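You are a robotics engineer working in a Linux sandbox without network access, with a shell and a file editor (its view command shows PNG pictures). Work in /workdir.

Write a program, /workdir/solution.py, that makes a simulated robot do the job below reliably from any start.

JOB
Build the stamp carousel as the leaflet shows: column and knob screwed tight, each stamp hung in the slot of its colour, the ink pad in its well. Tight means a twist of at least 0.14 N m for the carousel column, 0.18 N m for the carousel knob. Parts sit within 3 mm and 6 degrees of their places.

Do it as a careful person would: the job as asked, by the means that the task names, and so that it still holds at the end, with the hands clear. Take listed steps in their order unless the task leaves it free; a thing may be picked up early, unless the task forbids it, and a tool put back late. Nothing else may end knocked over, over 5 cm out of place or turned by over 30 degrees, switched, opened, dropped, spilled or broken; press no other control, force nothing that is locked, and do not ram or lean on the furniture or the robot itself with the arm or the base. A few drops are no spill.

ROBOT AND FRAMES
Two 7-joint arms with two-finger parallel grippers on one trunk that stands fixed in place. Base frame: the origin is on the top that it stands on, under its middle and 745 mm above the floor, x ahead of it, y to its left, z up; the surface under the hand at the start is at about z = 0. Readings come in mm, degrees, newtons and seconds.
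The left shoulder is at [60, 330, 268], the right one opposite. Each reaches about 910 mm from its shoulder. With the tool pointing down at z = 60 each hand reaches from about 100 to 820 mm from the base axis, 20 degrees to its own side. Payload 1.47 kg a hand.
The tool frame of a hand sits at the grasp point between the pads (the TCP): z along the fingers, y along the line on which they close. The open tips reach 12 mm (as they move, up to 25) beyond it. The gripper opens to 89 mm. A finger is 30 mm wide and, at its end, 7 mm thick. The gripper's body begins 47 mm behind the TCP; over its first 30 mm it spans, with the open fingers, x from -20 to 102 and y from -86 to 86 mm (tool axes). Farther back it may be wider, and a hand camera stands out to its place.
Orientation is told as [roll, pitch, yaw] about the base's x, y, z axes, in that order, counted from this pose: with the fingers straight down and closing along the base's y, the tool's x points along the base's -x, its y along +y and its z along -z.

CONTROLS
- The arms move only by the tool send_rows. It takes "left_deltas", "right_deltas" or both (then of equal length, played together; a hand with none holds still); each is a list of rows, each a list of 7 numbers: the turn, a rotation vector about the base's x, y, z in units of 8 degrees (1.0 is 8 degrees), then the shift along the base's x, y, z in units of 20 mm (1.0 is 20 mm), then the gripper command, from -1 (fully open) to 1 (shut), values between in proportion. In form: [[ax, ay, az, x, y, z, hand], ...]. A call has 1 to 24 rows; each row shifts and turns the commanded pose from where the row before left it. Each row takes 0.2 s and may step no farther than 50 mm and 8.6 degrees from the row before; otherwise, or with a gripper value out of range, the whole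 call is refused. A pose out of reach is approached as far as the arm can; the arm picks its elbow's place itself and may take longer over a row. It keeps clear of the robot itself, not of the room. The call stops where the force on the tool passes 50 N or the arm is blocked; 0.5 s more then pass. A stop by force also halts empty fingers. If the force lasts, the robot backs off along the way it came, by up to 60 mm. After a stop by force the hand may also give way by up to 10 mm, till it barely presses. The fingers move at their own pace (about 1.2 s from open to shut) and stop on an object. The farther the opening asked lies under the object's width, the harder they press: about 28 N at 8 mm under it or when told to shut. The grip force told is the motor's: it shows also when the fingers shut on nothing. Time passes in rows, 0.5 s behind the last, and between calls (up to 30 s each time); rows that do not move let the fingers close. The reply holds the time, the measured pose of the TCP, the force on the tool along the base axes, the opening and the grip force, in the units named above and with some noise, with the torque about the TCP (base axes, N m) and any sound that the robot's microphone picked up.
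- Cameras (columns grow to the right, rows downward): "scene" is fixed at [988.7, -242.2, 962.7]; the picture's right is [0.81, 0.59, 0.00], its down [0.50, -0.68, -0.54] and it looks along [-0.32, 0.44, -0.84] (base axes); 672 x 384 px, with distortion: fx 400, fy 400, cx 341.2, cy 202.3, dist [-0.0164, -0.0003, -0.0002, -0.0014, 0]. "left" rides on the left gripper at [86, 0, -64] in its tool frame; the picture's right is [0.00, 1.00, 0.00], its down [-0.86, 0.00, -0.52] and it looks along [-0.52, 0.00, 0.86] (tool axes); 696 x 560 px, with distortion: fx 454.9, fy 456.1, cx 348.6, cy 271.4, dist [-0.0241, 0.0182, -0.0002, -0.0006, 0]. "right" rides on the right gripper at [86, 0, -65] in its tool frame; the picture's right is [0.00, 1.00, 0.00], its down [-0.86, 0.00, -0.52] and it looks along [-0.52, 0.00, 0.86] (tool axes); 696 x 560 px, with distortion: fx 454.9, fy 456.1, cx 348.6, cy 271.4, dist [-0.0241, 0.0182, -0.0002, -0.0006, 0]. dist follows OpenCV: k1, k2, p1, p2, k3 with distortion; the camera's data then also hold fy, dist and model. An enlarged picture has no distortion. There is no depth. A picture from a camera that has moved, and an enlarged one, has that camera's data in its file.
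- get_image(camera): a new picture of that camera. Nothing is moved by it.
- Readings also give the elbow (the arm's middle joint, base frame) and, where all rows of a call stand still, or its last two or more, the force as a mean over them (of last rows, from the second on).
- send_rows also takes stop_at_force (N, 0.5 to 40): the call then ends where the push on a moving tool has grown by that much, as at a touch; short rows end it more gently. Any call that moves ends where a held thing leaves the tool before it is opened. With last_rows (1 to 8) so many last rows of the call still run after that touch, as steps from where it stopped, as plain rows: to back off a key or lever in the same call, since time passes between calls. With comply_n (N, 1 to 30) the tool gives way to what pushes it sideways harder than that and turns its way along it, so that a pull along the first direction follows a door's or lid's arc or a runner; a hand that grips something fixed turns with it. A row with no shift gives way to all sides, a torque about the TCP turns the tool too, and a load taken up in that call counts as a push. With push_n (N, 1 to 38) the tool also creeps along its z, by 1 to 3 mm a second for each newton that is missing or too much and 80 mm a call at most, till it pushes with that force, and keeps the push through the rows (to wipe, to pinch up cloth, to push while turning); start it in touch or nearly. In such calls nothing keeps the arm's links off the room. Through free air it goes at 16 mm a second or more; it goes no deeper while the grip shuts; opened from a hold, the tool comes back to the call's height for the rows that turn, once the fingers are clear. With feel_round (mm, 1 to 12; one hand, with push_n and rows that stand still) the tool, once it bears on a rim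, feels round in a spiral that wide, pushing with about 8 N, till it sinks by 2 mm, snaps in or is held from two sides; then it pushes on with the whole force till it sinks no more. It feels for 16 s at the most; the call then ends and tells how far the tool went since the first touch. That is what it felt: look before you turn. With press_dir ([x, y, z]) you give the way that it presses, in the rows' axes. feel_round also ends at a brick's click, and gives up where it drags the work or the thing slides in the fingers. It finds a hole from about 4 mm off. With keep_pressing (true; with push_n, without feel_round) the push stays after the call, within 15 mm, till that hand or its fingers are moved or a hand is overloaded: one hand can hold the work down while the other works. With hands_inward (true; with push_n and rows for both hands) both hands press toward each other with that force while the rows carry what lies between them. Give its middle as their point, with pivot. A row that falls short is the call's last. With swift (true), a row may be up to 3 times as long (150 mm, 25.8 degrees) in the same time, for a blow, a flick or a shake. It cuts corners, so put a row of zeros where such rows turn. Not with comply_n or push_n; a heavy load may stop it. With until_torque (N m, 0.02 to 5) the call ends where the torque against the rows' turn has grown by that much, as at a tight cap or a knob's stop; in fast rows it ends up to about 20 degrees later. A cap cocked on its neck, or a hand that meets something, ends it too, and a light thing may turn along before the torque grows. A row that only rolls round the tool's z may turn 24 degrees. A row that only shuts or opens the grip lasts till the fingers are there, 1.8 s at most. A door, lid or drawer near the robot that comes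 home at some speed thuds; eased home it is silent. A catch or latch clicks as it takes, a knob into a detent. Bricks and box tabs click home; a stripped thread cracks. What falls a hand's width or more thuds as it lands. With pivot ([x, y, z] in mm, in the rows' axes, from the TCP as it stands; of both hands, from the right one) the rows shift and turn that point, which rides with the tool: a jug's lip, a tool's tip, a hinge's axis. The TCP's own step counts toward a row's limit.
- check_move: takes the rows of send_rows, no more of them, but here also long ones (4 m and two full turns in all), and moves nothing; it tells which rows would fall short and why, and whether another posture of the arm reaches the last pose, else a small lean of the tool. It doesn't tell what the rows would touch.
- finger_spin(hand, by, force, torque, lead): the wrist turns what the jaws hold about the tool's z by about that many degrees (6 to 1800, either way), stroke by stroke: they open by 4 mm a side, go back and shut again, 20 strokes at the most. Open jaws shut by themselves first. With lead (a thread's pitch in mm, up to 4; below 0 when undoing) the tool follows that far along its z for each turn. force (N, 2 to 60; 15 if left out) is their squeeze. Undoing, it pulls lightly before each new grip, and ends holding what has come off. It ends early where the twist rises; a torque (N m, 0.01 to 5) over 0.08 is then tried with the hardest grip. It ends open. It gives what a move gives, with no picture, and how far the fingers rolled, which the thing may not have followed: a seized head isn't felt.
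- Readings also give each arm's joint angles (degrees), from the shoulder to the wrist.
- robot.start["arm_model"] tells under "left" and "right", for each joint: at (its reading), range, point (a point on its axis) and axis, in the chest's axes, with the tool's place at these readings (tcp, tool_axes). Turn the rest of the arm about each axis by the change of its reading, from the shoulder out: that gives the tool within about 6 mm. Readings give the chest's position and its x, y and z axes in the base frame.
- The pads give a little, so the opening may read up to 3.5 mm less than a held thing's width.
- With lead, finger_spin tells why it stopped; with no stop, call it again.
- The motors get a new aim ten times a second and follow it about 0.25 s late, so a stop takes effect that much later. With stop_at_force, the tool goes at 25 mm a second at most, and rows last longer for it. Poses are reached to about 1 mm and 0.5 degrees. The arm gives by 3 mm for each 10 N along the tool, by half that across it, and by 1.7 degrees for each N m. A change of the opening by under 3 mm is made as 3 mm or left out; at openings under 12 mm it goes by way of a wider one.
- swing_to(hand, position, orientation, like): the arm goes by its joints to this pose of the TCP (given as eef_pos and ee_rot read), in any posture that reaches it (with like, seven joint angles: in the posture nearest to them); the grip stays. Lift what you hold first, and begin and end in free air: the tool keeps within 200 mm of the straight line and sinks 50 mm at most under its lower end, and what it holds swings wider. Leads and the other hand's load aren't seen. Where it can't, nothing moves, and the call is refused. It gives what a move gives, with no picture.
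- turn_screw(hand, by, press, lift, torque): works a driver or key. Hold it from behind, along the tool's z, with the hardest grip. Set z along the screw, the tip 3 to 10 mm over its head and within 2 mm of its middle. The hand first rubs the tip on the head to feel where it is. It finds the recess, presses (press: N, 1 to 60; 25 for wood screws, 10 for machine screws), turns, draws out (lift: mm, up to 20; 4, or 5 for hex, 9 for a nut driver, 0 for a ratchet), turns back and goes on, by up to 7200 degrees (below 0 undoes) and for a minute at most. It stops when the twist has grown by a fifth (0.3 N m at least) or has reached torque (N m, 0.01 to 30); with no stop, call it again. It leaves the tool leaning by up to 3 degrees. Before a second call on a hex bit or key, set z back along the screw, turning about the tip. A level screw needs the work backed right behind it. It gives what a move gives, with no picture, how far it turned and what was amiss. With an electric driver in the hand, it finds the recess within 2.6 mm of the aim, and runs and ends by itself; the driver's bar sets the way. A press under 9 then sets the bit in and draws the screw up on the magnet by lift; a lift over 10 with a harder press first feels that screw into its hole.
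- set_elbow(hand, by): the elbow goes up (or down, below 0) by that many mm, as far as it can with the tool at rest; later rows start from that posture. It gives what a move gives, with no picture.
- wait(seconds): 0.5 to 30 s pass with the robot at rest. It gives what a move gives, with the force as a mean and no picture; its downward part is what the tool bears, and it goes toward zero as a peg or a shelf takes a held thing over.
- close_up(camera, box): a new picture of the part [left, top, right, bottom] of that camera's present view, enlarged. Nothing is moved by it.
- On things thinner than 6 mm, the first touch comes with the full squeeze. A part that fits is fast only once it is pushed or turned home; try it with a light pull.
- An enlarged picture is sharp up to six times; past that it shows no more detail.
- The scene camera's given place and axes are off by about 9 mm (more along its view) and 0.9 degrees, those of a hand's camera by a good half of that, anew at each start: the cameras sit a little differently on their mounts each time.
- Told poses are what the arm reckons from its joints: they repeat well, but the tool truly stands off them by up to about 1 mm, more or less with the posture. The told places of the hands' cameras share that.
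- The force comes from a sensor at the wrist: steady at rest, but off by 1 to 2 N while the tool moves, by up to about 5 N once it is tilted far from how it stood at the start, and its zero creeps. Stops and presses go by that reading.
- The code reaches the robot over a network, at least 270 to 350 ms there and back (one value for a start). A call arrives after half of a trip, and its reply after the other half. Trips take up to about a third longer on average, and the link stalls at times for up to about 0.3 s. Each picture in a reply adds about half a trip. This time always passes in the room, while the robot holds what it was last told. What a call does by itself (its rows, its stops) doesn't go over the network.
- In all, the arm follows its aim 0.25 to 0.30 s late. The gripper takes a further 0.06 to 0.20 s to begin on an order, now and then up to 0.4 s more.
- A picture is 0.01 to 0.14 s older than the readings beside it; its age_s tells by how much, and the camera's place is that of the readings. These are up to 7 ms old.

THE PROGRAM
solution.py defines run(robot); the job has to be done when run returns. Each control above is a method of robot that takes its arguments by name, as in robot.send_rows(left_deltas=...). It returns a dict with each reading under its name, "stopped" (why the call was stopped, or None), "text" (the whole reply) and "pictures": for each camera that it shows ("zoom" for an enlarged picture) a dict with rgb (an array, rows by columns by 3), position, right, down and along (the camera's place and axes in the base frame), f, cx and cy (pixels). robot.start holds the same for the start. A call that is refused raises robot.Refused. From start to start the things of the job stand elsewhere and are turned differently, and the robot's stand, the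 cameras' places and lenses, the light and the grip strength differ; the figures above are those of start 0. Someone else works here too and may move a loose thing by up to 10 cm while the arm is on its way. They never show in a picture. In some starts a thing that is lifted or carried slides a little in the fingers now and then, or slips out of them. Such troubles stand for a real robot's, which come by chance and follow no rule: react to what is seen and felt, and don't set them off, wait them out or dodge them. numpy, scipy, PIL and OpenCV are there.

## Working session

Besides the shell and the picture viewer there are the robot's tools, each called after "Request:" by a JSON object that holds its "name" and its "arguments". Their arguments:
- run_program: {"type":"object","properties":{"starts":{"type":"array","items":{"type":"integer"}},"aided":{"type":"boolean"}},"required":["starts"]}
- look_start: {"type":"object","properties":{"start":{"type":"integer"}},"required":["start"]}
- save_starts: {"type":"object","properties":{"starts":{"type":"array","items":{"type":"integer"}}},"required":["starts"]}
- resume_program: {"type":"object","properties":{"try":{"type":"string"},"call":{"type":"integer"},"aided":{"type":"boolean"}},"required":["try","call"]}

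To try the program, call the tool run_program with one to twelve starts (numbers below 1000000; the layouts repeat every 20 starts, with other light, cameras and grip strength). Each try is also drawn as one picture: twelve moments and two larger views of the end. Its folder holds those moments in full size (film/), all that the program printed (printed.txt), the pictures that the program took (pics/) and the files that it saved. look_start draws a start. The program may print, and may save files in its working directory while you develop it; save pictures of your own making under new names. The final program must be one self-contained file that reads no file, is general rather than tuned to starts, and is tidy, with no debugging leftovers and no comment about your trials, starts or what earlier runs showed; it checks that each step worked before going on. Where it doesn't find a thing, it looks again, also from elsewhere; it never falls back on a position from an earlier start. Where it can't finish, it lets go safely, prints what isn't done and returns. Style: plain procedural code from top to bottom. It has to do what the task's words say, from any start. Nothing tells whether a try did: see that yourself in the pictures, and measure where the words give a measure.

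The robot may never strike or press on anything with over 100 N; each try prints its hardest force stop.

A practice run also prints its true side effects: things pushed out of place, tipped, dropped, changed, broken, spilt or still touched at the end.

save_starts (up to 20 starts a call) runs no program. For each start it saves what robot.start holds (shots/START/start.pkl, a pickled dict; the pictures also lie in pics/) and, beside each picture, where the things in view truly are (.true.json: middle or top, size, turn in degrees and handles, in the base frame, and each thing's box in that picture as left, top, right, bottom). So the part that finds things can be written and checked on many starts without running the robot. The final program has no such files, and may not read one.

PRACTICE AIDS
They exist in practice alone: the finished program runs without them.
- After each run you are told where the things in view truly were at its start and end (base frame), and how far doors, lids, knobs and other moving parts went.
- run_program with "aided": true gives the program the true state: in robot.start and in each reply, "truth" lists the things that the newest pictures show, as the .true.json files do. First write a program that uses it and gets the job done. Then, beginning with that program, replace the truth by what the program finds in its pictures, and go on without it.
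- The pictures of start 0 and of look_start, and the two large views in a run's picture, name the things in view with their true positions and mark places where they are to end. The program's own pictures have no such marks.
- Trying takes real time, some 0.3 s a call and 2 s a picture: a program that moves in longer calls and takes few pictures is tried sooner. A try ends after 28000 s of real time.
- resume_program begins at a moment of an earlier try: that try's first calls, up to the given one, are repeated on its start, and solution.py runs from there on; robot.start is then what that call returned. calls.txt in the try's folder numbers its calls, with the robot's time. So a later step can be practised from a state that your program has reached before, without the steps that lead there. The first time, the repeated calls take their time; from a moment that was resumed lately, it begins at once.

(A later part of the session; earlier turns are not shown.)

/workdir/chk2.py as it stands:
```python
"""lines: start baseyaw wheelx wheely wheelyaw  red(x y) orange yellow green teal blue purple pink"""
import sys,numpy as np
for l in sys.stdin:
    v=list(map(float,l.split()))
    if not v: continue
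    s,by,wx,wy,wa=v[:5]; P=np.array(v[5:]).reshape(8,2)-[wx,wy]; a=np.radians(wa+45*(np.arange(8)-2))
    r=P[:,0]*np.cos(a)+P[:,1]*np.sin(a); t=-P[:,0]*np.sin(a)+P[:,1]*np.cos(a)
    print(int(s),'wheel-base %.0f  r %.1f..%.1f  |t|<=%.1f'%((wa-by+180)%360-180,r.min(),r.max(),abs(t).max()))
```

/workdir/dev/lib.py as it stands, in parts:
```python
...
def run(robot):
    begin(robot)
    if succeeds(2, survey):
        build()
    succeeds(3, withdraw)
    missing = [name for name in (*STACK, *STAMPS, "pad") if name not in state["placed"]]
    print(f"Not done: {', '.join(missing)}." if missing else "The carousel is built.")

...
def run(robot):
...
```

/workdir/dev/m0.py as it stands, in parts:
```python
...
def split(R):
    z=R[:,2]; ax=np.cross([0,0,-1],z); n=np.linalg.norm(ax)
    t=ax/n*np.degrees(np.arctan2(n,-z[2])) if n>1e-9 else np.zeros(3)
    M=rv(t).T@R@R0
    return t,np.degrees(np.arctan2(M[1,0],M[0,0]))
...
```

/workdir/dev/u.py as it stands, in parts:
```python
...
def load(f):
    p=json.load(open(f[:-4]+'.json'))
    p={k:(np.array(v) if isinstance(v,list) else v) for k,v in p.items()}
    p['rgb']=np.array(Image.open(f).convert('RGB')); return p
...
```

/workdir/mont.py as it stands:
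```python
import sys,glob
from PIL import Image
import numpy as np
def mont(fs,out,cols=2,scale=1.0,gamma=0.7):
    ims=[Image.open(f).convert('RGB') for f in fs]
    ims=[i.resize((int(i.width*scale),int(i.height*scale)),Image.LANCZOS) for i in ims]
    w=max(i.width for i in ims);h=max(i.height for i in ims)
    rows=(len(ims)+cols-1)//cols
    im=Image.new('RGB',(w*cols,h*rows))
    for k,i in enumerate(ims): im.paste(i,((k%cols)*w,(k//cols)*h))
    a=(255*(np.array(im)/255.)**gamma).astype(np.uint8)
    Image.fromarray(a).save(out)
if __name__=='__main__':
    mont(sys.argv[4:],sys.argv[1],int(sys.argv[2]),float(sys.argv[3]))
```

```bash
cd /workdir; cp solution.py bak035/solution_final_037.py; python3 chk2.py <<'EOF'
600 13 497 190 13 511 133 546 158 554 203 528 238 484 245 448 219 442 176 467 141
602 10 509 261 11 520 202 558 227 565 272 541 309 498 317 461 292 453 250 478 213
603 -81 592 315 -81 536 306 558 268 601 259 639 281 649 324 626 361 584 371 545 349
606 -87 553 286 -88 494 283 514 243 554 229 596 247 611 289 591 329 551 344 510 326
607 -132 567 286 -130 523 323 510 281 530 241 572 229 611 250 623 292 603 330 561 345
609 77 553 213 74 608 198 603 241 569 269 525 264 498 228 503 184 537 158 582 163
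610 179 634 252 177 637 309 595 295 576 254 592 214 632 195 673 209 692 250 677 292
613 91 575 223 93 634 225 614 267 572 281 532 261 517 219 537 180 578 164 618 184
616 -156 609 246 -157 587 300 557 267 557 224 589 192 633 193 664 225 662 269 631 300
619 -142 595 272 -145 562 320 536 282 549 240 585 215 629 225 652 263 643 306 605 329
EOF
python3 - <<'EOF'
import numpy as np
for s,bx,by,a,px,py,pa,kx,ky in [(600,540,200,13,628,200,-167,496,190),(602,553,269,10,641,263,10,509,261),(603,599,270,-81,593,184,99,592,315),(606,555,242,-87,539,156,93,552,287),(607,536,253,-132,465,203,48,566,286),(609,563,257,77,603,335,76,553,213),(610,589,253,179,505,274,-1,634,252),(613,575,268,91,595,352,-89,576,223),(616,569,228,-156,483,212,23,610,247),(619,559,245,-142,481,209,38,595,272)]:
    c,n=np.cos(np.radians(a)),np.sin(np.radians(a)); R=np.array([[c,n],[-n,c]])
    print(s,'pad off %.1f turn %d | knob off %.1f'%(np.linalg.norm(R@[px-bx,py-by]-[85,-20]),(pa-a+90)%180-90,np.linalg.norm(R@[kx-bx,ky-by]-[-45,0])))
EOF
ls runs/037_start607; ls runs/037_start607/pics | wc -l; cat pic.py; awk '{printf "%s:%s ", $1, substr($4,1,1)}' runs/037_start607/calls.txt | tr ' ' '\n' | grep -v ":s$" | awk -F: '$1>290' | tr '\n' ' '
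```

```text
600 wheel-base 0  r 56.5..58.7  |t|<=1.4
602 wheel-base 1  r 57.1..60.0  |t|<=1.1
603 wheel-base 0  r 56.6..58.0  |t|<=0.9
606 wheel-base -1  r 57.0..59.1  |t|<=1.5
607 wheel-base 2  r 56.3..59.3  |t|<=1.1
609 wheel-base -3  r 57.0..58.2  |t|<=1.1
610 wheel-base -2  r 56.6..58.7  |t|<=1.0
613 wheel-base 2  r 57.4..59.1  |t|<=1.1
616 wheel-base -1  r 56.1..58.9  |t|<=1.7
619 wheel-base -3  r 56.0..59.8  |t|<=1.0
600 pad off 0.8 turn 0 | knob off 0.2
602 pad off 1.3 turn 0 | knob off 0.4
603 pad off 1.2 turn 0 | knob off 0.6
606 pad off 0.5 turn 0 | knob off 0.6
607 pad off 0.8 turn 0 | knob off 0.5
609 pad off 1.4 turn -1 | knob off 0.2
610 pad off 0.8 turn 0 | knob off 0.2
613 pad off 2.0 turn 0 | knob off 0.2
616 pad off 0.4 turn -1 | knob off 0.7
619 pad off 1.4 turn 0 | knob off 0.9
calls.txt
film
film.png
pics
printed.txt
solution.py
236
"""pic.py RUN out cols scale calls...: montage of the pictures taken in these calls"""
import sys,pickle,glob,os,subprocess
d='/workdir/runs/'+sys.argv[1]; L=pickle.load(open(d+'/log.pkl','rb'))
files=[f for f in sorted(glob.glob(d+'/pics/*.png'),key=lambda f:int(os.path.basename(f).split('_')[0])) if not os.path.basename(f).startswith('000')]
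m={}
for i,(n,k,rd,tr,p) in enumerate(L['log']):
    if n in('get_image','close_up') and files: m[i+1]=files.pop(0)
subprocess.run(['python3','/workdir/mont.py',*sys.argv[2:5],*[m[min(m,key=lambda c:abs(c-int(a)))] for a in sys.argv[5:]]])
293:c 299:c 355:g 357:g 358:c 365:c 376:c 378:g 379:c 386:c 398:c 400:g 401:c 408:c 421:c 424:g 425:c 433:c 445:c 447:g 448:c 455:c 465:c 468:g 469:c 477:c 489:c 491:g 492:c 499:c 510:c 512:g 513:c 520:c 522:c 532:g 534:c 548:c 555:g 557:g 559:g 560:c 567:c 578:c 580:g 582:g 584:g 586:g 587:c 595:c 596:g 602:c 604:g 606:g 608:g 
```

View /workdir/runs/037_start607/film.png

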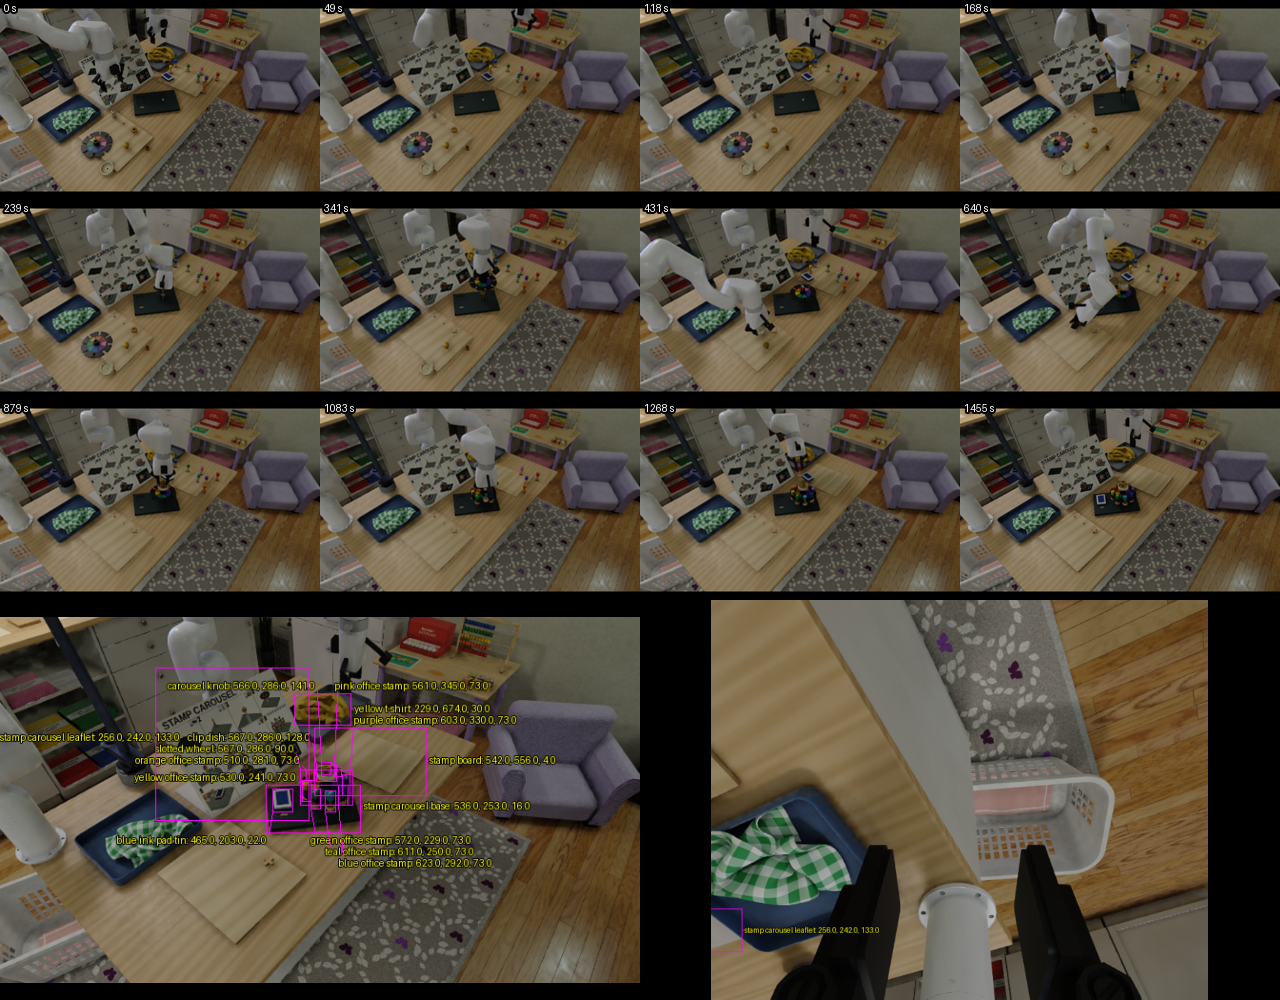

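```bash
cd /workdir; cat > pic2.py <<'EOF'
"""pic2.py RUN out cols scale calls...: as pic.py, for runs without a log"""
import sys,glob,os,subprocess
d='/workdir/runs/'+sys.argv[1]
files=[f for f in sorted(glob.glob(d+'/pics/*.png'),key=lambda f:int(os.path.basename(f).split('_')[0])) if not os.path.basename(f).startswith('000')]
m={int(l.split()[0]):files.pop(0) for l in open(d+'/calls.txt') if l.split()[-1] in('get_image','close_up') and files}
fs=[m[min(m,key=lambda c:abs(c-int(a)))] for a in sys.argv[5:]]; print([os.path.basename(f) for f in fs])
subprocess.run(['python3','/workdir/mont.py',*sys.argv[2:5],*fs])
EOF
python3 pic2.py 037_start607 v/r607.png 4 0.55 499 513 520 522 532 534 548 567; sed -n 510,580p runs/037_start607/calls.txt | awk '{printf "%s:%s:%s ", $1,$2,substr($4,1,4)}'
```

```text
['551_zoom.png', '565_zoom.png', '572_zoom.png', '574_zoom.png', '585_left.png', '587_zoom.png', '601_zoom.png', '621_zoom.png']
510:1232.7:clos 511:1239.7:send 512:1240.1:get_ 513:1241.2:clos 514:1243.2:send 515:1246.5:send 516:1248.2:send 517:1249.7:send 518:1251.3:send 519:1256.4:send 520:1256.8:clos 521:1262.8:send 522:1263.2:clos 523:1267.9:send 524:1271.2:send 525:1272.5:send 526:1274.0:send 527:1275.1:send 528:1276.2:send 529:1277.3:send 530:1280.0:send 531:1284.6:send 532:1284.9:get_ 533:1290.5:send 534:1290.9:clos 535:1294.7:send 536:1297.9:send 537:1300.1:send 538:1302.5:send 539:1304.0:send 540:1305.7:send 541:1307.4:send 542:1308.5:send 543:1309.6:send 544:1312.0:send 545:1314.7:send 546:1321.1:send 547:1322.8:send 548:1323.2:clos 549:1326.3:send 550:1330.7:send 551:1332.2:send 552:1333.7:send 553:1335.3:send 554:1339.8:send 555:1340.2:get_ 556:1345.9:send 557:1346.3:get_ 558:1350.0:send 559:1350.4:get_ 560:1351.3:clos 561:1353.3:send 562:1356.6:send 563:1358.3:send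 564:1359.8:send 565:1361.4:send 566:1365.6:send 567:1365.9:clos 568:1371.0:send 569:1374.2:send 570:1377.7:send 571:1378.8:send 572:1379.9:send 573:1381.0:send 574:1383.1:send 575:1384.6:send 576:1386.1:send 577:1387.6:send 578:1388.0:clos 579:1390.8:send 580:1391.2:get_ 
```

View /workdir/v/r607.png

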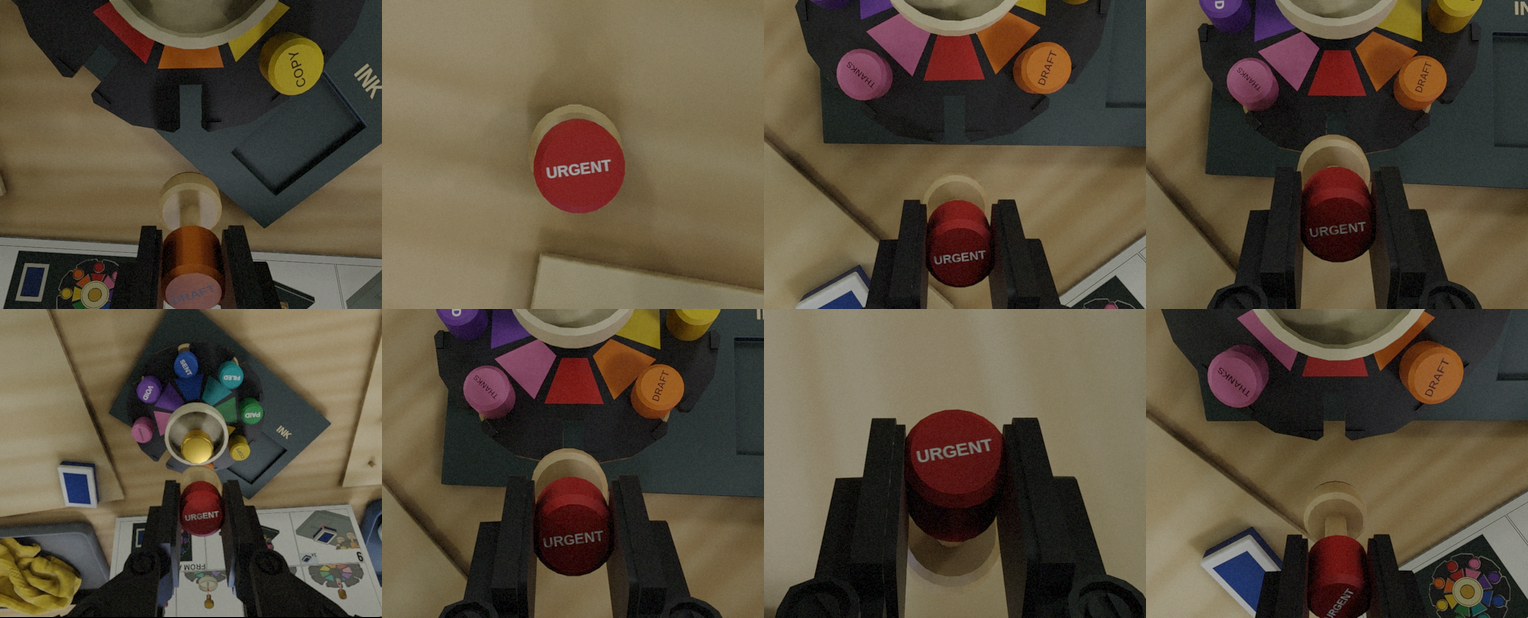

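```bash
cd /workdir; python3 - <<'EOF'
import json,glob
for s in (7,8,19):
    for f in sorted(glob.glob('shots/%d/pics/*scene.true.json'%s)):
        print(s,[(t['name'],t['centre'],t['yaw']) for t in json.load(open(f))['things'] if 'stamp board' in t['name'] or 'leaflet' in t['name']])
EOF
cmp solution.py runs/037_start600/solution.py && echo same
```

```text
7 []
8 []
19 []
same
```

Request:
{"name": "run_program", "arguments": {"starts": [701,704,705,708,711,712,714,715,717,718]}}

```text
start 701: the program ran to its end; ended at 1200 s after 537 calls; force stops 0; side effects: none; picture: runs/038_start701/film.png
truly, at the start (base frame, mm): stamp carousel base middle [551.0, 239.0, 16.0], turned -112.0 degrees; bearing ring middle [590.0, 20.0, 21.0], turned 0.0 degrees; red office stamp middle [647.0, 710.0, 30.0], turned -154.0 degrees; orange office stamp middle [580.0, 534.0, 38.0], turned 9.0 degrees; yellow office stamp middle [546.0, 467.0, 38.0], turned 179.0 degrees; green office stamp middle [648.0, 546.0, 38.0], turned -55.0 degrees; teal office stamp middle [442.0, 528.0, 38.0], turned -84.0 degrees; blue office stamp middle [558.0, 732.0, 13.0], turned 1.0 degrees; purple office stamp middle [591.0, 611.0, 38.0], turned 78.0 degrees; pink office stamp middle [744.0, 573.0, 13.0], turned 106.0 degrees; slotted wheel middle [484.0, -109.0, 22.0], turned 15.0 degrees; spacer sleeve middle [510.0, 20.0, 16.0], turned 0.0 degrees; clip dish middle [657.0, -47.0, 15.0], turned -173.0 degrees; blue ink pad tin middle [426.0, 652.0, 18.0], turned 153.0 degrees; carousel column middle [435.0, 20.0, 67.0], turned 0.0 degrees; carousel knob middle [715.0, -147.0, 16.0], turned -106.0 degrees
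truly, at the end (base frame, mm): stamp carousel base middle [551.0, 239.0, 16.0], turned -112.0 degrees; red office stamp middle [513.0, 301.0, 73.0], turned 153.0 degrees; orange office stamp middle [515.0, 257.0, 73.0], turned 17.0 degrees; yellow office stamp middle [547.0, 227.0, 73.0], turned -143.0 degrees; green office stamp middle [591.0, 227.0, 73.0], turned -137.0 degrees; teal office stamp middle [621.0, 259.0, 73.0], turned -135.0 degrees; blue office stamp middle [620.0, 305.0, 73.0], turned -107.0 degrees; purple office stamp middle [588.0, 334.0, 73.0], turned 148.0 degrees; pink office stamp middle [544.0, 333.0, 73.0], turned 115.0 degrees; slotted wheel middle [568.0, 281.0, 90.0], turned -111.0 degrees; clip dish middle [567.0, 281.0, 128.0], turned -168.0 degrees; blue ink pad tin middle [499.0, 168.0, 22.0], turned 68.0 degrees; carousel knob middle [568.0, 281.0, 141.0], turned -159.0 degrees; stamp board middle [540.0, 555.0, 4.0], turned 90.0 degrees; stamp carousel leaflet middle [266.0, 238.0, 133.0], turned 88.0 degrees; yellow t-shirt middle [229.0, 674.0, 30.0], its own corners (two of the hem, then the upper outer ends) [[247.0, 771.0, 6.0], [305.0, 621.0, 7.0], [265.0, 631.0, 6.0], [185.0, 754.0, 9.0]], the middle of its top edge [222.0, 646.0, 8.0], 22% lying open
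The carousel is built.

start 704: the program ran to its end; ended at 601 s after 232 calls; force stops 0; side effects: none; picture: runs/038_start704/film.png
truly, at the start (base frame, mm): stamp carousel base middle [595.0, 227.0, 16.0], turned -93.0 degrees; bearing ring middle [590.0, 20.0, 21.0], turned 0.0 degrees; red office stamp middle [537.0, 714.0, 30.0], turned -34.0 degrees; orange office stamp middle [421.0, 469.0, 38.0], turned 17.0 degrees; yellow office stamp middle [674.0, 649.0, 38.0], turned -101.0 degrees; green office stamp middle [484.0, 486.0, 38.0], turned 90.0 degrees; teal office stamp middle [584.0, 556.0, 38.0], turned -173.0 degrees; blue office stamp middle [745.0, 481.0, 13.0], turned 93.0 degrees; purple office stamp middle [639.0, 508.0, 38.0], turned -9.0 degrees; pink office stamp middle [422.0, 646.0, 38.0], turned 178.0 degrees; slotted wheel middle [491.0, -135.0, 22.0], turned -12.0 degrees; spacer sleeve middle [426.0, -17.0, 16.0], turned 72.0 degrees; clip dish middle [651.0, -71.0, 15.0], turned 72.0 degrees; blue ink pad tin middle [408.0, 549.0, 18.0], turned -9.0 degrees; carousel column middle [435.0, 20.0, 67.0], turned 0.0 degrees; carousel knob middle [684.0, -242.0, 16.0], turned -42.0 degrees
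truly, at the end (base frame, mm): stamp carousel base middle [594.0, 227.0, 16.0], turned -93.0 degrees; red office stamp middle [537.0, 714.0, 30.0], turned -34.0 degrees; orange office stamp middle [421.0, 469.0, 38.0], turned 17.0 degrees; yellow office stamp middle [674.0, 649.0, 38.0], turned -101.0 degrees; green office stamp middle [484.0, 486.0, 38.0], turned 90.0 degrees; teal office stamp middle [584.0, 556.0, 38.0], turned -173.0 degrees; blue office stamp middle [745.0, 481.0, 13.0], turned 93.0 degrees; purple office stamp middle [639.0, 508.0, 38.0], turned -9.0 degrees; pink office stamp middle [422.0, 646.0, 38.0], turned 178.0 degrees; slotted wheel middle [597.0, 272.0, 90.0], turned -92.0 degrees; spacer sleeve middle [597.0, 272.0, 112.0], turned 71.0 degrees; clip dish middle [597.0, 272.0, 128.0], turned 104.0 degrees; blue ink pad tin middle [408.0, 549.0, 18.0], turned -9.0 degrees; carousel knob middle [597.0, -216.0, 16.0], turned -58.0 degrees; stamp board middle [540.0, 555.0, 4.0], turned 90.0 degrees; stamp carousel leaflet middle [264.0, 245.0, 133.0], turned 90.0 degrees
knob: the fingers did not get hold of the knob
knob: the knob slipped out of the fingers
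knob: there is no place to set the knob down
knob: there is no place to set the knob down
knob: there is no place to set the knob down
knob: there is no place to set the knob down
knob: there is no place to set the knob down
knob: there is no place to set the knob down
Not done: knob, yellow stamp, green stamp, teal stamp, blue stamp, purple stamp, pink stamp, red stamp, orange stamp, pad.

start 705: the program ran to its end; ended at 1228 s after 543 calls; force stops 0; side effects: none; picture: runs/038_start705/film.png
truly, at the start (base frame, mm): stamp carousel base middle [512.0, 271.0, 16.0], turned -105.0 degrees; bearing ring middle [590.0, 20.0, 21.0], turned 0.0 degrees; red office stamp middle [712.0, 626.0, 30.0], turned -52.0 degrees; orange office stamp middle [539.0, 735.0, 13.0], turned 6.0 degrees; yellow office stamp middle [744.0, 570.0, 13.0], turned -105.0 degrees; green office stamp middle [483.0, 647.0, 38.0], turned -99.0 degrees; teal office stamp middle [598.0, 712.0, 30.0], turned 10.0 degrees; blue office stamp middle [470.0, 475.0, 38.0], turned -64.0 degrees; purple office stamp middle [416.0, 658.0, 38.0], turned 138.0 degrees; pink office stamp middle [598.0, 503.0, 38.0], turned 128.0 degrees; slotted wheel middle [492.0, -186.0, 22.0], turned 84.0 degrees; spacer sleeve middle [631.0, -43.0, 16.0], turned 42.0 degrees; clip dish middle [709.0, -149.0, 12.0], turned 29.0 degrees; blue ink pad tin middle [480.0, 555.0, 18.0], turned -164.0 degrees; carousel column middle [435.0, 20.0, 67.0], turned 0.0 degrees; carousel knob middle [718.0, -59.0, 16.0], turned 40.0 degrees
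truly, at the end (base frame, mm): stamp carousel base middle [512.0, 271.0, 16.0], turned -105.0 degrees; red office stamp middle [468.0, 329.0, 73.0], turned -81.0 degrees; orange office stamp middle [475.0, 285.0, 73.0], turned -154.0 degrees; yellow office stamp middle [511.0, 258.0, 73.0], turned 34.0 degrees; green office stamp middle [555.0, 265.0, 73.0], turned 113.0 degrees; teal office stamp middle [581.0, 301.0, 73.0], turned -33.0 degrees; blue office stamp middle [574.0, 346.0, 73.0], turned -46.0 degrees; purple office stamp middle [538.0, 371.0, 73.0], turned -160.0 degrees; pink office stamp middle [494.0, 364.0, 73.0], turned -125.0 degrees; slotted wheel middle [524.0, 315.0, 90.0], turned -103.0 degrees; clip dish middle [524.0, 315.0, 128.0], turned -22.0 degrees; blue ink pad tin middle [471.0, 195.0, 22.0], turned 75.0 degrees; carousel knob middle [524.0, 315.0, 141.0], turned 78.0 degrees; stamp board middle [540.0, 555.0, 4.0], turned 90.0 degrees; stamp carousel leaflet middle [259.0, 255.0, 133.0], turned 86.0 degrees; yellow t-shirt middle [229.0, 674.0, 30.0], its own corners (two of the hem, then the upper outer ends) [[247.0, 771.0, 6.0], [305.0, 621.0, 7.0], [265.0, 631.0, 6.0], [185.0, 754.0, 9.0]], the middle of its top edge [222.0, 646.0, 8.0], 22% lying open
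The carousel is built.

start 708: the program ran to its end; ended at 1263 s after 551 calls; force stops 0; side effects: none; picture: runs/038_start708/film.png
truly, at the start (base frame, mm): stamp carousel base middle [615.0, 214.0, 16.0], turned -15.0 degrees; bearing ring middle [590.0, 20.0, 21.0], turned 0.0 degrees; red office stamp middle [512.0, 626.0, 38.0], turned -95.0 degrees; orange office stamp middle [626.0, 599.0, 38.0], turned -144.0 degrees; yellow office stamp middle [427.0, 490.0, 38.0], turned 14.0 degrees; green office stamp middle [636.0, 536.0, 38.0], turned -115.0 degrees; teal office stamp middle [412.0, 543.0, 38.0], turned 1.0 degrees; blue office stamp middle [520.0, 544.0, 38.0], turned -133.0 degrees; purple office stamp middle [733.0, 504.0, 13.0], turned 102.0 degrees; pink office stamp middle [528.0, 746.0, 13.0], turned -10.0 degrees; slotted wheel middle [475.0, -176.0, 22.0], turned -97.0 degrees; spacer sleeve middle [638.0, -29.0, 16.0], turned 72.0 degrees; clip dish middle [629.0, -86.0, 15.0], turned 91.0 degrees; blue ink pad tin middle [718.0, 633.0, 14.0], turned -164.0 degrees; carousel column middle [435.0, 20.0, 67.0], turned 0.0 degrees; carousel knob middle [686.0, -69.0, 24.0], turned 5.0 degrees
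truly, at the end (base frame, mm): stamp carousel base middle [615.0, 214.0, 16.0], turned -15.0 degrees; red office stamp middle [556.0, 169.0, 73.0], turned 129.0 degrees; orange office stamp middle [600.0, 176.0, 73.0], turned 128.0 degrees; yellow office stamp middle [628.0, 211.0, 73.0], turned -76.0 degrees; green office stamp middle [622.0, 253.0, 73.0], turned -177.0 degrees; teal office stamp middle [587.0, 281.0, 73.0], turned 75.0 degrees; blue office stamp middle [544.0, 275.0, 73.0], turned 106.0 degrees; purple office stamp middle [517.0, 241.0, 73.0], turned -65.0 degrees; pink office stamp middle [521.0, 197.0, 73.0], turned -151.0 degrees; slotted wheel middle [572.0, 226.0, 90.0], turned -16.0 degrees; clip dish middle [572.0, 225.0, 128.0], turned 92.0 degrees; blue ink pad tin middle [691.0, 173.0, 22.0], turned 165.0 degrees; carousel knob middle [571.0, 226.0, 141.0], turned -54.0 degrees; stamp board middle [531.0, 565.0, 4.0], turned 86.0 degrees; stamp carousel leaflet middle [260.0, 245.0, 133.0], turned 90.0 degrees; yellow t-shirt middle [229.0, 674.0, 30.0], its own corners (two of the hem, then the upper outer ends) [[247.0, 771.0, 6.0], [305.0, 621.0, 7.0], [265.0, 631.0, 6.0], [185.0, 754.0, 9.0]], the middle of its top edge [222.0, 646.0, 8.0], 22% lying open
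purple stamp: the purple stamp slipped out of the fingers
The carousel is built.

start 711: the program ran to its end; ended at 1142 s after 491 calls; force stops 0; side effects: none; picture: runs/038_start711/film.png
truly, at the start (base frame, mm): stamp carousel base middle [596.0, 206.0, 16.0], turned -166.0 degrees; bearing ring middle [590.0, 20.0, 21.0], turned 0.0 degrees; red office stamp middle [576.0, 503.0, 38.0], turned 27.0 degrees; orange office stamp middle [749.0, 573.0, 13.0], turned 106.0 degrees; yellow office stamp middle [547.0, 713.0, 30.0], turned -31.0 degrees; green office stamp middle [513.0, 573.0, 38.0], turned -26.0 degrees; teal office stamp middle [401.0, 473.0, 38.0], turned 9.0 degrees; blue office stamp middle [452.0, 528.0, 38.0], turned -124.0 degrees; purple office stamp middle [587.0, 599.0, 38.0], turned -50.0 degrees; pink office stamp middle [523.0, 644.0, 38.0], turned -78.0 degrees; slotted wheel middle [477.0, -181.0, 22.0], turned -62.0 degrees; spacer sleeve middle [510.0, 20.0, 16.0], turned 0.0 degrees; clip dish middle [638.0, -130.0, 15.0], turned 166.0 degrees; blue ink pad tin middle [669.0, 705.0, 14.0], turned -81.0 degrees; carousel column middle [435.0, 20.0, 67.0], turned 0.0 degrees; carousel knob middle [676.0, -64.0, 24.0], turned -27.0 degrees
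truly, at the end (base frame, mm): stamp carousel base middle [596.0, 206.0, 16.0], turned -166.0 degrees; red office stamp middle [629.0, 273.0, 73.0], turned -67.0 degrees; orange office stamp middle [591.0, 248.0, 73.0], turned -113.0 degrees; yellow office stamp middle [585.0, 206.0, 73.0], turned -65.0 degrees; green office stamp middle [609.0, 169.0, 73.0], turned 2.0 degrees; teal office stamp middle [653.0, 161.0, 73.0], turned -100.0 degrees; blue office stamp middle [688.0, 186.0, 73.0], turned 172.0 degrees; purple office stamp middle [698.0, 229.0, 73.0], turned -69.0 degrees; pink office stamp middle [672.0, 266.0, 73.0], turned -125.0 degrees; slotted wheel middle [640.0, 217.0, 90.0], turned -168.0 degrees; clip dish middle [640.0, 217.0, 128.0], turned 111.0 degrees; blue ink pad tin middle [510.0, 205.0, 22.0], turned -166.0 degrees; carousel knob middle [640.0, 217.0, 141.0], turned -22.0 degrees; stamp board middle [540.0, 555.0, 4.0], turned 90.0 degrees; stamp carousel leaflet middle [261.0, 257.0, 133.0], turned 88.0 degrees; yellow t-shirt middle [229.0, 674.0, 30.0], its own corners (two of the hem, then the upper outer ends) [[247.0, 771.0, 6.0], [305.0, 621.0, 7.0], [265.0, 631.0, 6.0], [185.0, 754.0, 9.0]], the middle of its top edge [222.0, 646.0, 8.0], 22% lying open
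The carousel is built.

start 712: the program ran to its end; ended at 1134 s after 497 calls; force stops 0; side effects: none; picture: runs/038_start712/film.png
truly, at the start (base frame, mm): stamp carousel base middle [551.0, 267.0, 16.0], turned -27.0 degrees; bearing ring middle [590.0, 20.0, 21.0], turned 0.0 degrees; red office stamp middle [568.0, 667.0, 38.0], turned 7.0 degrees; orange office stamp middle [440.0, 576.0, 38.0], turned 40.0 degrees; yellow office stamp middle [458.0, 728.0, 13.0], turned -5.0 degrees; green office stamp middle [516.0, 648.0, 38.0], turned 111.0 degrees; teal office stamp middle [494.0, 552.0, 38.0], turned -137.0 degrees; blue office stamp middle [664.0, 658.0, 38.0], turned 106.0 degrees; purple office stamp middle [636.0, 574.0, 38.0], turned 123.0 degrees; pink office stamp middle [708.0, 519.0, 30.0], turned 12.0 degrees; slotted wheel middle [556.0, -195.0, 21.0], turned 7.0 degrees; spacer sleeve middle [533.0, -16.0, 16.0], turned 85.0 degrees; clip dish middle [622.0, -53.0, 15.0], turned 105.0 degrees; blue ink pad tin middle [415.0, 496.0, 18.0], turned 118.0 degrees; carousel column middle [435.0, 20.0, 67.0], turned 0.0 degrees; carousel knob middle [698.0, -146.0, 16.0], turned -159.0 degrees
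truly, at the end (base frame, mm): stamp carousel base middle [551.0, 267.0, 16.0], turned -27.0 degrees; red office stamp middle [484.0, 236.0, 73.0], turned 39.0 degrees; orange office stamp middle [528.0, 232.0, 73.0], turned -49.0 degrees; yellow office stamp middle [563.0, 261.0, 73.0], turned -169.0 degrees; green office stamp middle [566.0, 304.0, 73.0], turned 97.0 degrees; teal office stamp middle [539.0, 339.0, 73.0], turned -105.0 degrees; blue office stamp middle [495.0, 344.0, 73.0], turned 4.0 degrees; purple office stamp middle [461.0, 316.0, 73.0], turned 4.0 degrees; pink office stamp middle [455.0, 271.0, 73.0], turned 14.0 degrees; slotted wheel middle [511.0, 288.0, 90.0], turned -28.0 degrees; clip dish middle [512.0, 287.0, 128.0], turned -168.0 degrees; blue ink pad tin middle [617.0, 211.0, 22.0], turned 153.0 degrees; carousel knob middle [511.0, 287.0, 141.0], turned -81.0 degrees; stamp board middle [540.0, 555.0, 4.0], turned 90.0 degrees; stamp carousel leaflet middle [256.0, 269.0, 133.0], turned 89.0 degrees; yellow t-shirt middle [229.0, 674.0, 30.0], its own corners (two of the hem, then the upper outer ends) [[247.0, 771.0, 6.0], [305.0, 621.0, 7.0], [265.0, 631.0, 6.0], [185.0, 754.0, 9.0]], the middle of its top edge [222.0, 646.0, 8.0], 22% lying open
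sleeve: the fingers did not get hold of the sleeve
The carousel is built.

start 714: the program ran to its end; ended at 1171 s after 519 calls; force stops 0; side effects: none; picture: runs/038_start714/film.png
truly, at the start (base frame, mm): stamp carousel base middle [551.0, 262.0, 16.0], turned 4.0 degrees; bearing ring middle [590.0, 20.0, 21.0], turned 0.0 degrees; red office stamp middle [528.0, 703.0, 30.0], turned 133.0 degrees; orange office stamp middle [651.0, 737.0, 13.0], turned 174.0 degrees; yellow office stamp middle [469.0, 660.0, 38.0], turned 46.0 degrees; green office stamp middle [567.0, 516.0, 38.0], turned -162.0 degrees; teal office stamp middle [572.0, 628.0, 38.0], turned -151.0 degrees; blue office stamp middle [705.0, 546.0, 30.0], turned 128.0 degrees; purple office stamp middle [649.0, 622.0, 38.0], turned -80.0 degrees; pink office stamp middle [598.0, 692.0, 30.0], turned -76.0 degrees; slotted wheel middle [472.0, -103.0, 22.0], turned 100.0 degrees; spacer sleeve middle [601.0, -222.0, 8.0], turned -8.0 degrees; clip dish middle [650.0, -115.0, 15.0], turned 18.0 degrees; blue ink pad tin middle [421.0, 529.0, 18.0], turned -135.0 degrees; carousel column middle [435.0, 20.0, 67.0], turned 0.0 degrees; carousel knob middle [670.0, -47.0, 24.0], turned 77.0 degrees
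truly, at the end (base frame, mm): stamp carousel base middle [551.0, 262.0, 16.0], turned 4.0 degrees; red office stamp middle [510.0, 201.0, 73.0], turned 32.0 degrees; orange office stamp middle [539.0, 577.0, 21.0], turned 7.0 degrees; yellow office stamp middle [565.0, 264.0, 73.0], turned 7.0 degrees; green office stamp middle [545.0, 303.0, 73.0], turned -127.0 degrees; teal office stamp middle [503.0, 316.0, 73.0], turned 92.0 degrees; blue office stamp middle [462.0, 298.0, 73.0], turned 72.0 degrees; purple office stamp middle [449.0, 255.0, 73.0], turned -106.0 degrees; pink office stamp middle [470.0, 216.0, 73.0], turned -55.0 degrees; slotted wheel middle [507.0, 259.0, 90.0], turned 4.0 degrees; clip dish middle [506.0, 259.0, 128.0], turned -68.0 degrees; blue ink pad tin middle [421.0, 529.0, 18.0], turned -135.0 degrees; carousel column middle [506.0, 260.0, 78.0], turned 29.0 degrees; carousel knob middle [506.0, 260.0, 141.0], turned 75.0 degrees; stamp board middle [540.0, 555.0, 4.0], turned 90.0 degrees; stamp carousel leaflet middle [261.0, 248.0, 133.0], turned 92.0 degrees
orange stamp: there is no place to set the orange stamp down
orange stamp: there is no place to set the orange stamp down
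orange stamp: there is no place to set the orange stamp down
orange stamp: there is no place to set the orange stamp down
there is no place to set the orange stamp down
there is no place to set the orange stamp down
orange stamp: there is no place to set the orange stamp down
orange stamp: there is no place to set the orange stamp down
orange stamp: there is no place to set the orange stamp down
orange stamp: there is no place to set the orange stamp down
pad: there is no place to set the orange stamp down
pad: there is no place to set the orange stamp down
pad: there is no place to set the orange stamp down
pad: there is no place to set the orange stamp down
orange stamp: there is no place to set the orange stamp down
orange stamp: there is no place to set the orange stamp down
orange stamp: there is no place to set the orange stamp down
orange stamp: there is no place to set the orange stamp down
pad: there is no place to set the orange stamp down
pad: there is no place to set the orange stamp down
pad: there is no place to set the orange stamp down
pad: there is no place to set the orange stamp down
orange stamp: there is no place to set the orange stamp down
orange stamp: there is no place to set the orange stamp down
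orange stamp: there is no place to set the orange stamp down
orange stamp: there is no place to set the orange stamp down
pad: there is no place to set the orange stamp down
pad: there is no place to set the orange stamp down
pad: there is no place to set the orange stamp down
pad: there is no place to set the orange stamp down
Not done: orange stamp, pad.

start 715: the program ran to its end; ended at 1087 s after 495 calls; force stops 0; side effects: none; picture: runs/038_start715/film.png
truly, at the start (base frame, mm): stamp carousel base middle [617.0, 227.0, 16.0], turned -112.0 degrees; bearing ring middle [590.0, 20.0, 21.0], turned 0.0 degrees; red office stamp middle [711.0, 617.0, 30.0], turned -121.0 degrees; orange office stamp middle [700.0, 695.0, 30.0], turned -110.0 degrees; yellow office stamp middle [512.0, 663.0, 38.0], turned -145.0 degrees; green office stamp middle [666.0, 468.0, 38.0], turned 110.0 degrees; teal office stamp middle [500.0, 568.0, 38.0], turned -106.0 degrees; blue office stamp middle [585.0, 557.0, 38.0], turned 150.0 degrees; purple office stamp middle [712.0, 560.0, 30.0], turned 38.0 degrees; pink office stamp middle [416.0, 649.0, 38.0], turned 174.0 degrees; slotted wheel middle [489.0, -148.0, 22.0], turned 18.0 degrees; spacer sleeve middle [482.0, -8.0, 16.0], turned 179.0 degrees; clip dish middle [635.0, -120.0, 15.0], turned 79.0 degrees; blue ink pad tin middle [408.0, 580.0, 18.0], turned -92.0 degrees; carousel column middle [435.0, 20.0, 67.0], turned 0.0 degrees; carousel knob middle [714.0, -74.0, 16.0], turned -127.0 degrees
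truly, at the end (base frame, mm): stamp carousel base middle [617.0, 227.0, 16.0], turned -112.0 degrees; red office stamp middle [579.0, 289.0, 73.0], turned -171.0 degrees; orange office stamp middle [581.0, 245.0, 73.0], turned -119.0 degrees; yellow office stamp middle [615.0, 214.0, 73.0], turned -105.0 degrees; green office stamp middle [659.0, 216.0, 73.0], turned 31.0 degrees; teal office stamp middle [688.0, 250.0, 73.0], turned -123.0 degrees; blue office stamp middle [686.0, 294.0, 73.0], turned 145.0 degrees; purple office stamp middle [653.0, 323.0, 73.0], turned -131.0 degrees; pink office stamp middle [609.0, 320.0, 73.0], turned 65.0 degrees; slotted wheel middle [634.0, 269.0, 90.0], turned -110.0 degrees; clip dish middle [633.0, 268.0, 128.0], turned 107.0 degrees; blue ink pad tin middle [566.0, 156.0, 22.0], turned 68.0 degrees; carousel knob middle [633.0, 269.0, 141.0], turned 130.0 degrees; stamp board middle [540.0, 555.0, 4.0], turned 90.0 degrees; stamp carousel leaflet middle [254.0, 238.0, 133.0], turned 86.0 degrees; yellow t-shirt middle [229.0, 674.0, 30.0], its own corners (two of the hem, then the upper outer ends) [[247.0, 771.0, 6.0], [305.0, 621.0, 7.0], [265.0, 631.0, 6.0], [185.0, 754.0, 9.0]], the middle of its top edge [222.0, 646.0, 8.0], 22% lying open
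purple stamp: the purple stamp is not seen in its place
The carousel is built.

start 717: the program ran to its end; ended at 1403 s after 412 calls; force stops 0; side effects: none; picture: runs/038_start717/film.png
truly, at the start (base frame, mm): stamp carousel base middle [588.0, 238.0, 16.0], turned 31.0 degrees; bearing ring middle [590.0, 20.0, 21.0], turned 0.0 degrees; red office stamp middle [708.0, 677.0, 30.0], turned 127.0 degrees; orange office stamp middle [633.0, 601.0, 38.0], turned 23.0 degrees; yellow office stamp middle [508.0, 643.0, 38.0], turned 67.0 degrees; green office stamp middle [745.0, 568.0, 13.0], turned -97.0 degrees; teal office stamp middle [654.0, 485.0, 38.0], turned 49.0 degrees; blue office stamp middle [714.0, 492.0, 30.0], turned -77.0 degrees; purple office stamp middle [645.0, 555.0, 38.0], turned 90.0 degrees; pink office stamp middle [568.0, 593.0, 38.0], turned -57.0 degrees; slotted wheel middle [472.0, -103.0, 22.0], turned 100.0 degrees; spacer sleeve middle [573.0, -224.0, 8.0], turned -5.0 degrees; clip dish middle [666.0, -191.0, 14.0], turned 0.0 degrees; blue ink pad tin middle [410.0, 543.0, 18.0], turned -166.0 degrees; carousel column middle [435.0, 20.0, 67.0], turned 0.0 degrees; carousel knob middle [636.0, -132.0, 24.0], turned -13.0 degrees
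truly, at the end (base frame, mm): stamp carousel base middle [588.0, 238.0, 16.0], turned 31.0 degrees; red office stamp middle [708.0, 677.0, 30.0], turned 127.0 degrees; orange office stamp middle [633.0, 601.0, 38.0], turned 23.0 degrees; yellow office stamp middle [508.0, 643.0, 38.0], turned 67.0 degrees; green office stamp middle [745.0, 568.0, 13.0], turned -97.0 degrees; teal office stamp middle [654.0, 485.0, 38.0], turned 49.0 degrees; blue office stamp middle [714.0, 492.0, 30.0], turned -77.0 degrees; purple office stamp middle [645.0, 555.0, 38.0], turned 90.0 degrees; pink office stamp middle [568.0, 593.0, 38.0], turned -57.0 degrees; slotted wheel middle [550.0, 214.0, 90.0], turned 30.0 degrees; clip dish middle [550.0, 214.0, 128.0], turned 62.0 degrees; blue ink pad tin middle [410.0, 543.0, 18.0], turned -166.0 degrees; carousel column middle [550.0, 214.0, 78.0], turned 37.0 degrees; carousel knob middle [553.0, 217.0, 147.0], turned 80.0 degrees; stamp board middle [540.0, 555.0, 4.0], turned 90.0 degrees; stamp carousel leaflet middle [260.0, 245.0, 133.0], turned 90.0 degrees
knob: the knob is not seen in its place
knob: the knob is nowhere to be seen
knob: the knob is nowhere to be seen
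knob: the knob is nowhere to be seen
knob: the knob is nowhere to be seen
knob: the knob is nowhere to be seen
knob: the knob is nowhere to be seen
knob: the knob is nowhere to be seen
Not done: knob, yellow stamp, green stamp, teal stamp, blue stamp, purple stamp, pink stamp, red stamp, orange stamp, pad.

start 718: the program ran to its end; ended at 1382 s after 592 calls; force stops 0; side effects: none; picture: runs/038_start718/film.png
truly, at the start (base frame, mm): stamp carousel base middle [558.0, 241.0, 16.0], turned 158.0 degrees; bearing ring middle [590.0, 20.0, 21.0], turned 0.0 degrees; red office stamp middle [549.0, 619.0, 38.0], turned 54.0 degrees; orange office stamp middle [474.0, 671.0, 38.0], turned 124.0 degrees; yellow office stamp middle [748.0, 467.0, 13.0], turned -89.0 degrees; green office stamp middle [559.0, 492.0, 38.0], turned 152.0 degrees; teal office stamp middle [643.0, 544.0, 38.0], turned -122.0 degrees; blue office stamp middle [451.0, 490.0, 38.0], turned -87.0 degrees; purple office stamp middle [711.0, 613.0, 30.0], turned 180.0 degrees; pink office stamp middle [563.0, 692.0, 30.0], turned 5.0 degrees; slotted wheel middle [480.0, -170.0, 22.0], turned 92.0 degrees; spacer sleeve middle [548.0, 17.0, 16.0], turned -3.0 degrees; clip dish middle [615.0, -113.0, 15.0], turned -80.0 degrees; blue ink pad tin middle [402.0, 612.0, 18.0], turned -8.0 degrees; carousel column middle [435.0, 20.0, 67.0], turned 0.0 degrees; carousel knob middle [678.0, -46.0, 24.0], turned -114.0 degrees
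truly, at the end (base frame, mm): stamp carousel base middle [558.0, 241.0, 16.0], turned 158.0 degrees; red office stamp middle [623.0, 277.0, 73.0], turned 76.0 degrees; orange office stamp middle [579.0, 278.0, 73.0], turned 41.0 degrees; yellow office stamp middle [548.0, 246.0, 73.0], turned 41.0 degrees; green office stamp middle [547.0, 202.0, 73.0], turned 161.0 degrees; teal office stamp middle [579.0, 170.0, 73.0], turned -76.0 degrees; blue office stamp middle [623.0, 172.0, 73.0], turned -168.0 degrees; purple office stamp middle [653.0, 203.0, 73.0], turned 126.0 degrees; pink office stamp middle [654.0, 247.0, 73.0], turned -1.0 degrees; slotted wheel middle [601.0, 224.0, 90.0], turned 157.0 degrees; clip dish middle [600.0, 224.0, 128.0], turned -57.0 degrees; blue ink pad tin middle [487.0, 291.0, 22.0], turned -21.0 degrees; carousel knob middle [600.0, 225.0, 141.0], turned -101.0 degrees; stamp board middle [540.0, 555.0, 4.0], turned 90.0 degrees; stamp carousel leaflet middle [260.0, 245.0, 133.0], turned 90.0 degrees; yellow t-shirt middle [229.0, 674.0, 30.0], its own corners (two of the hem, then the upper outer ends) [[247.0, 771.0, 6.0], [305.0, 621.0, 7.0], [265.0, 631.0, 6.0], [185.0, 754.0, 9.0]], the middle of its top edge [222.0, 646.0, 8.0], 22% lying open
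yellow stamp: stopped in row 8 (left hand): the held thing left the tool; the commanded pose is now the measured one
yellow stamp: stopped in row 8 (left hand): the held thing left the tool; the commanded pose is now the measured one
pad: stopped in row 13 (left hand): the held thing left the tool; the commanded pose is now the measured one
The carousel is built.
```

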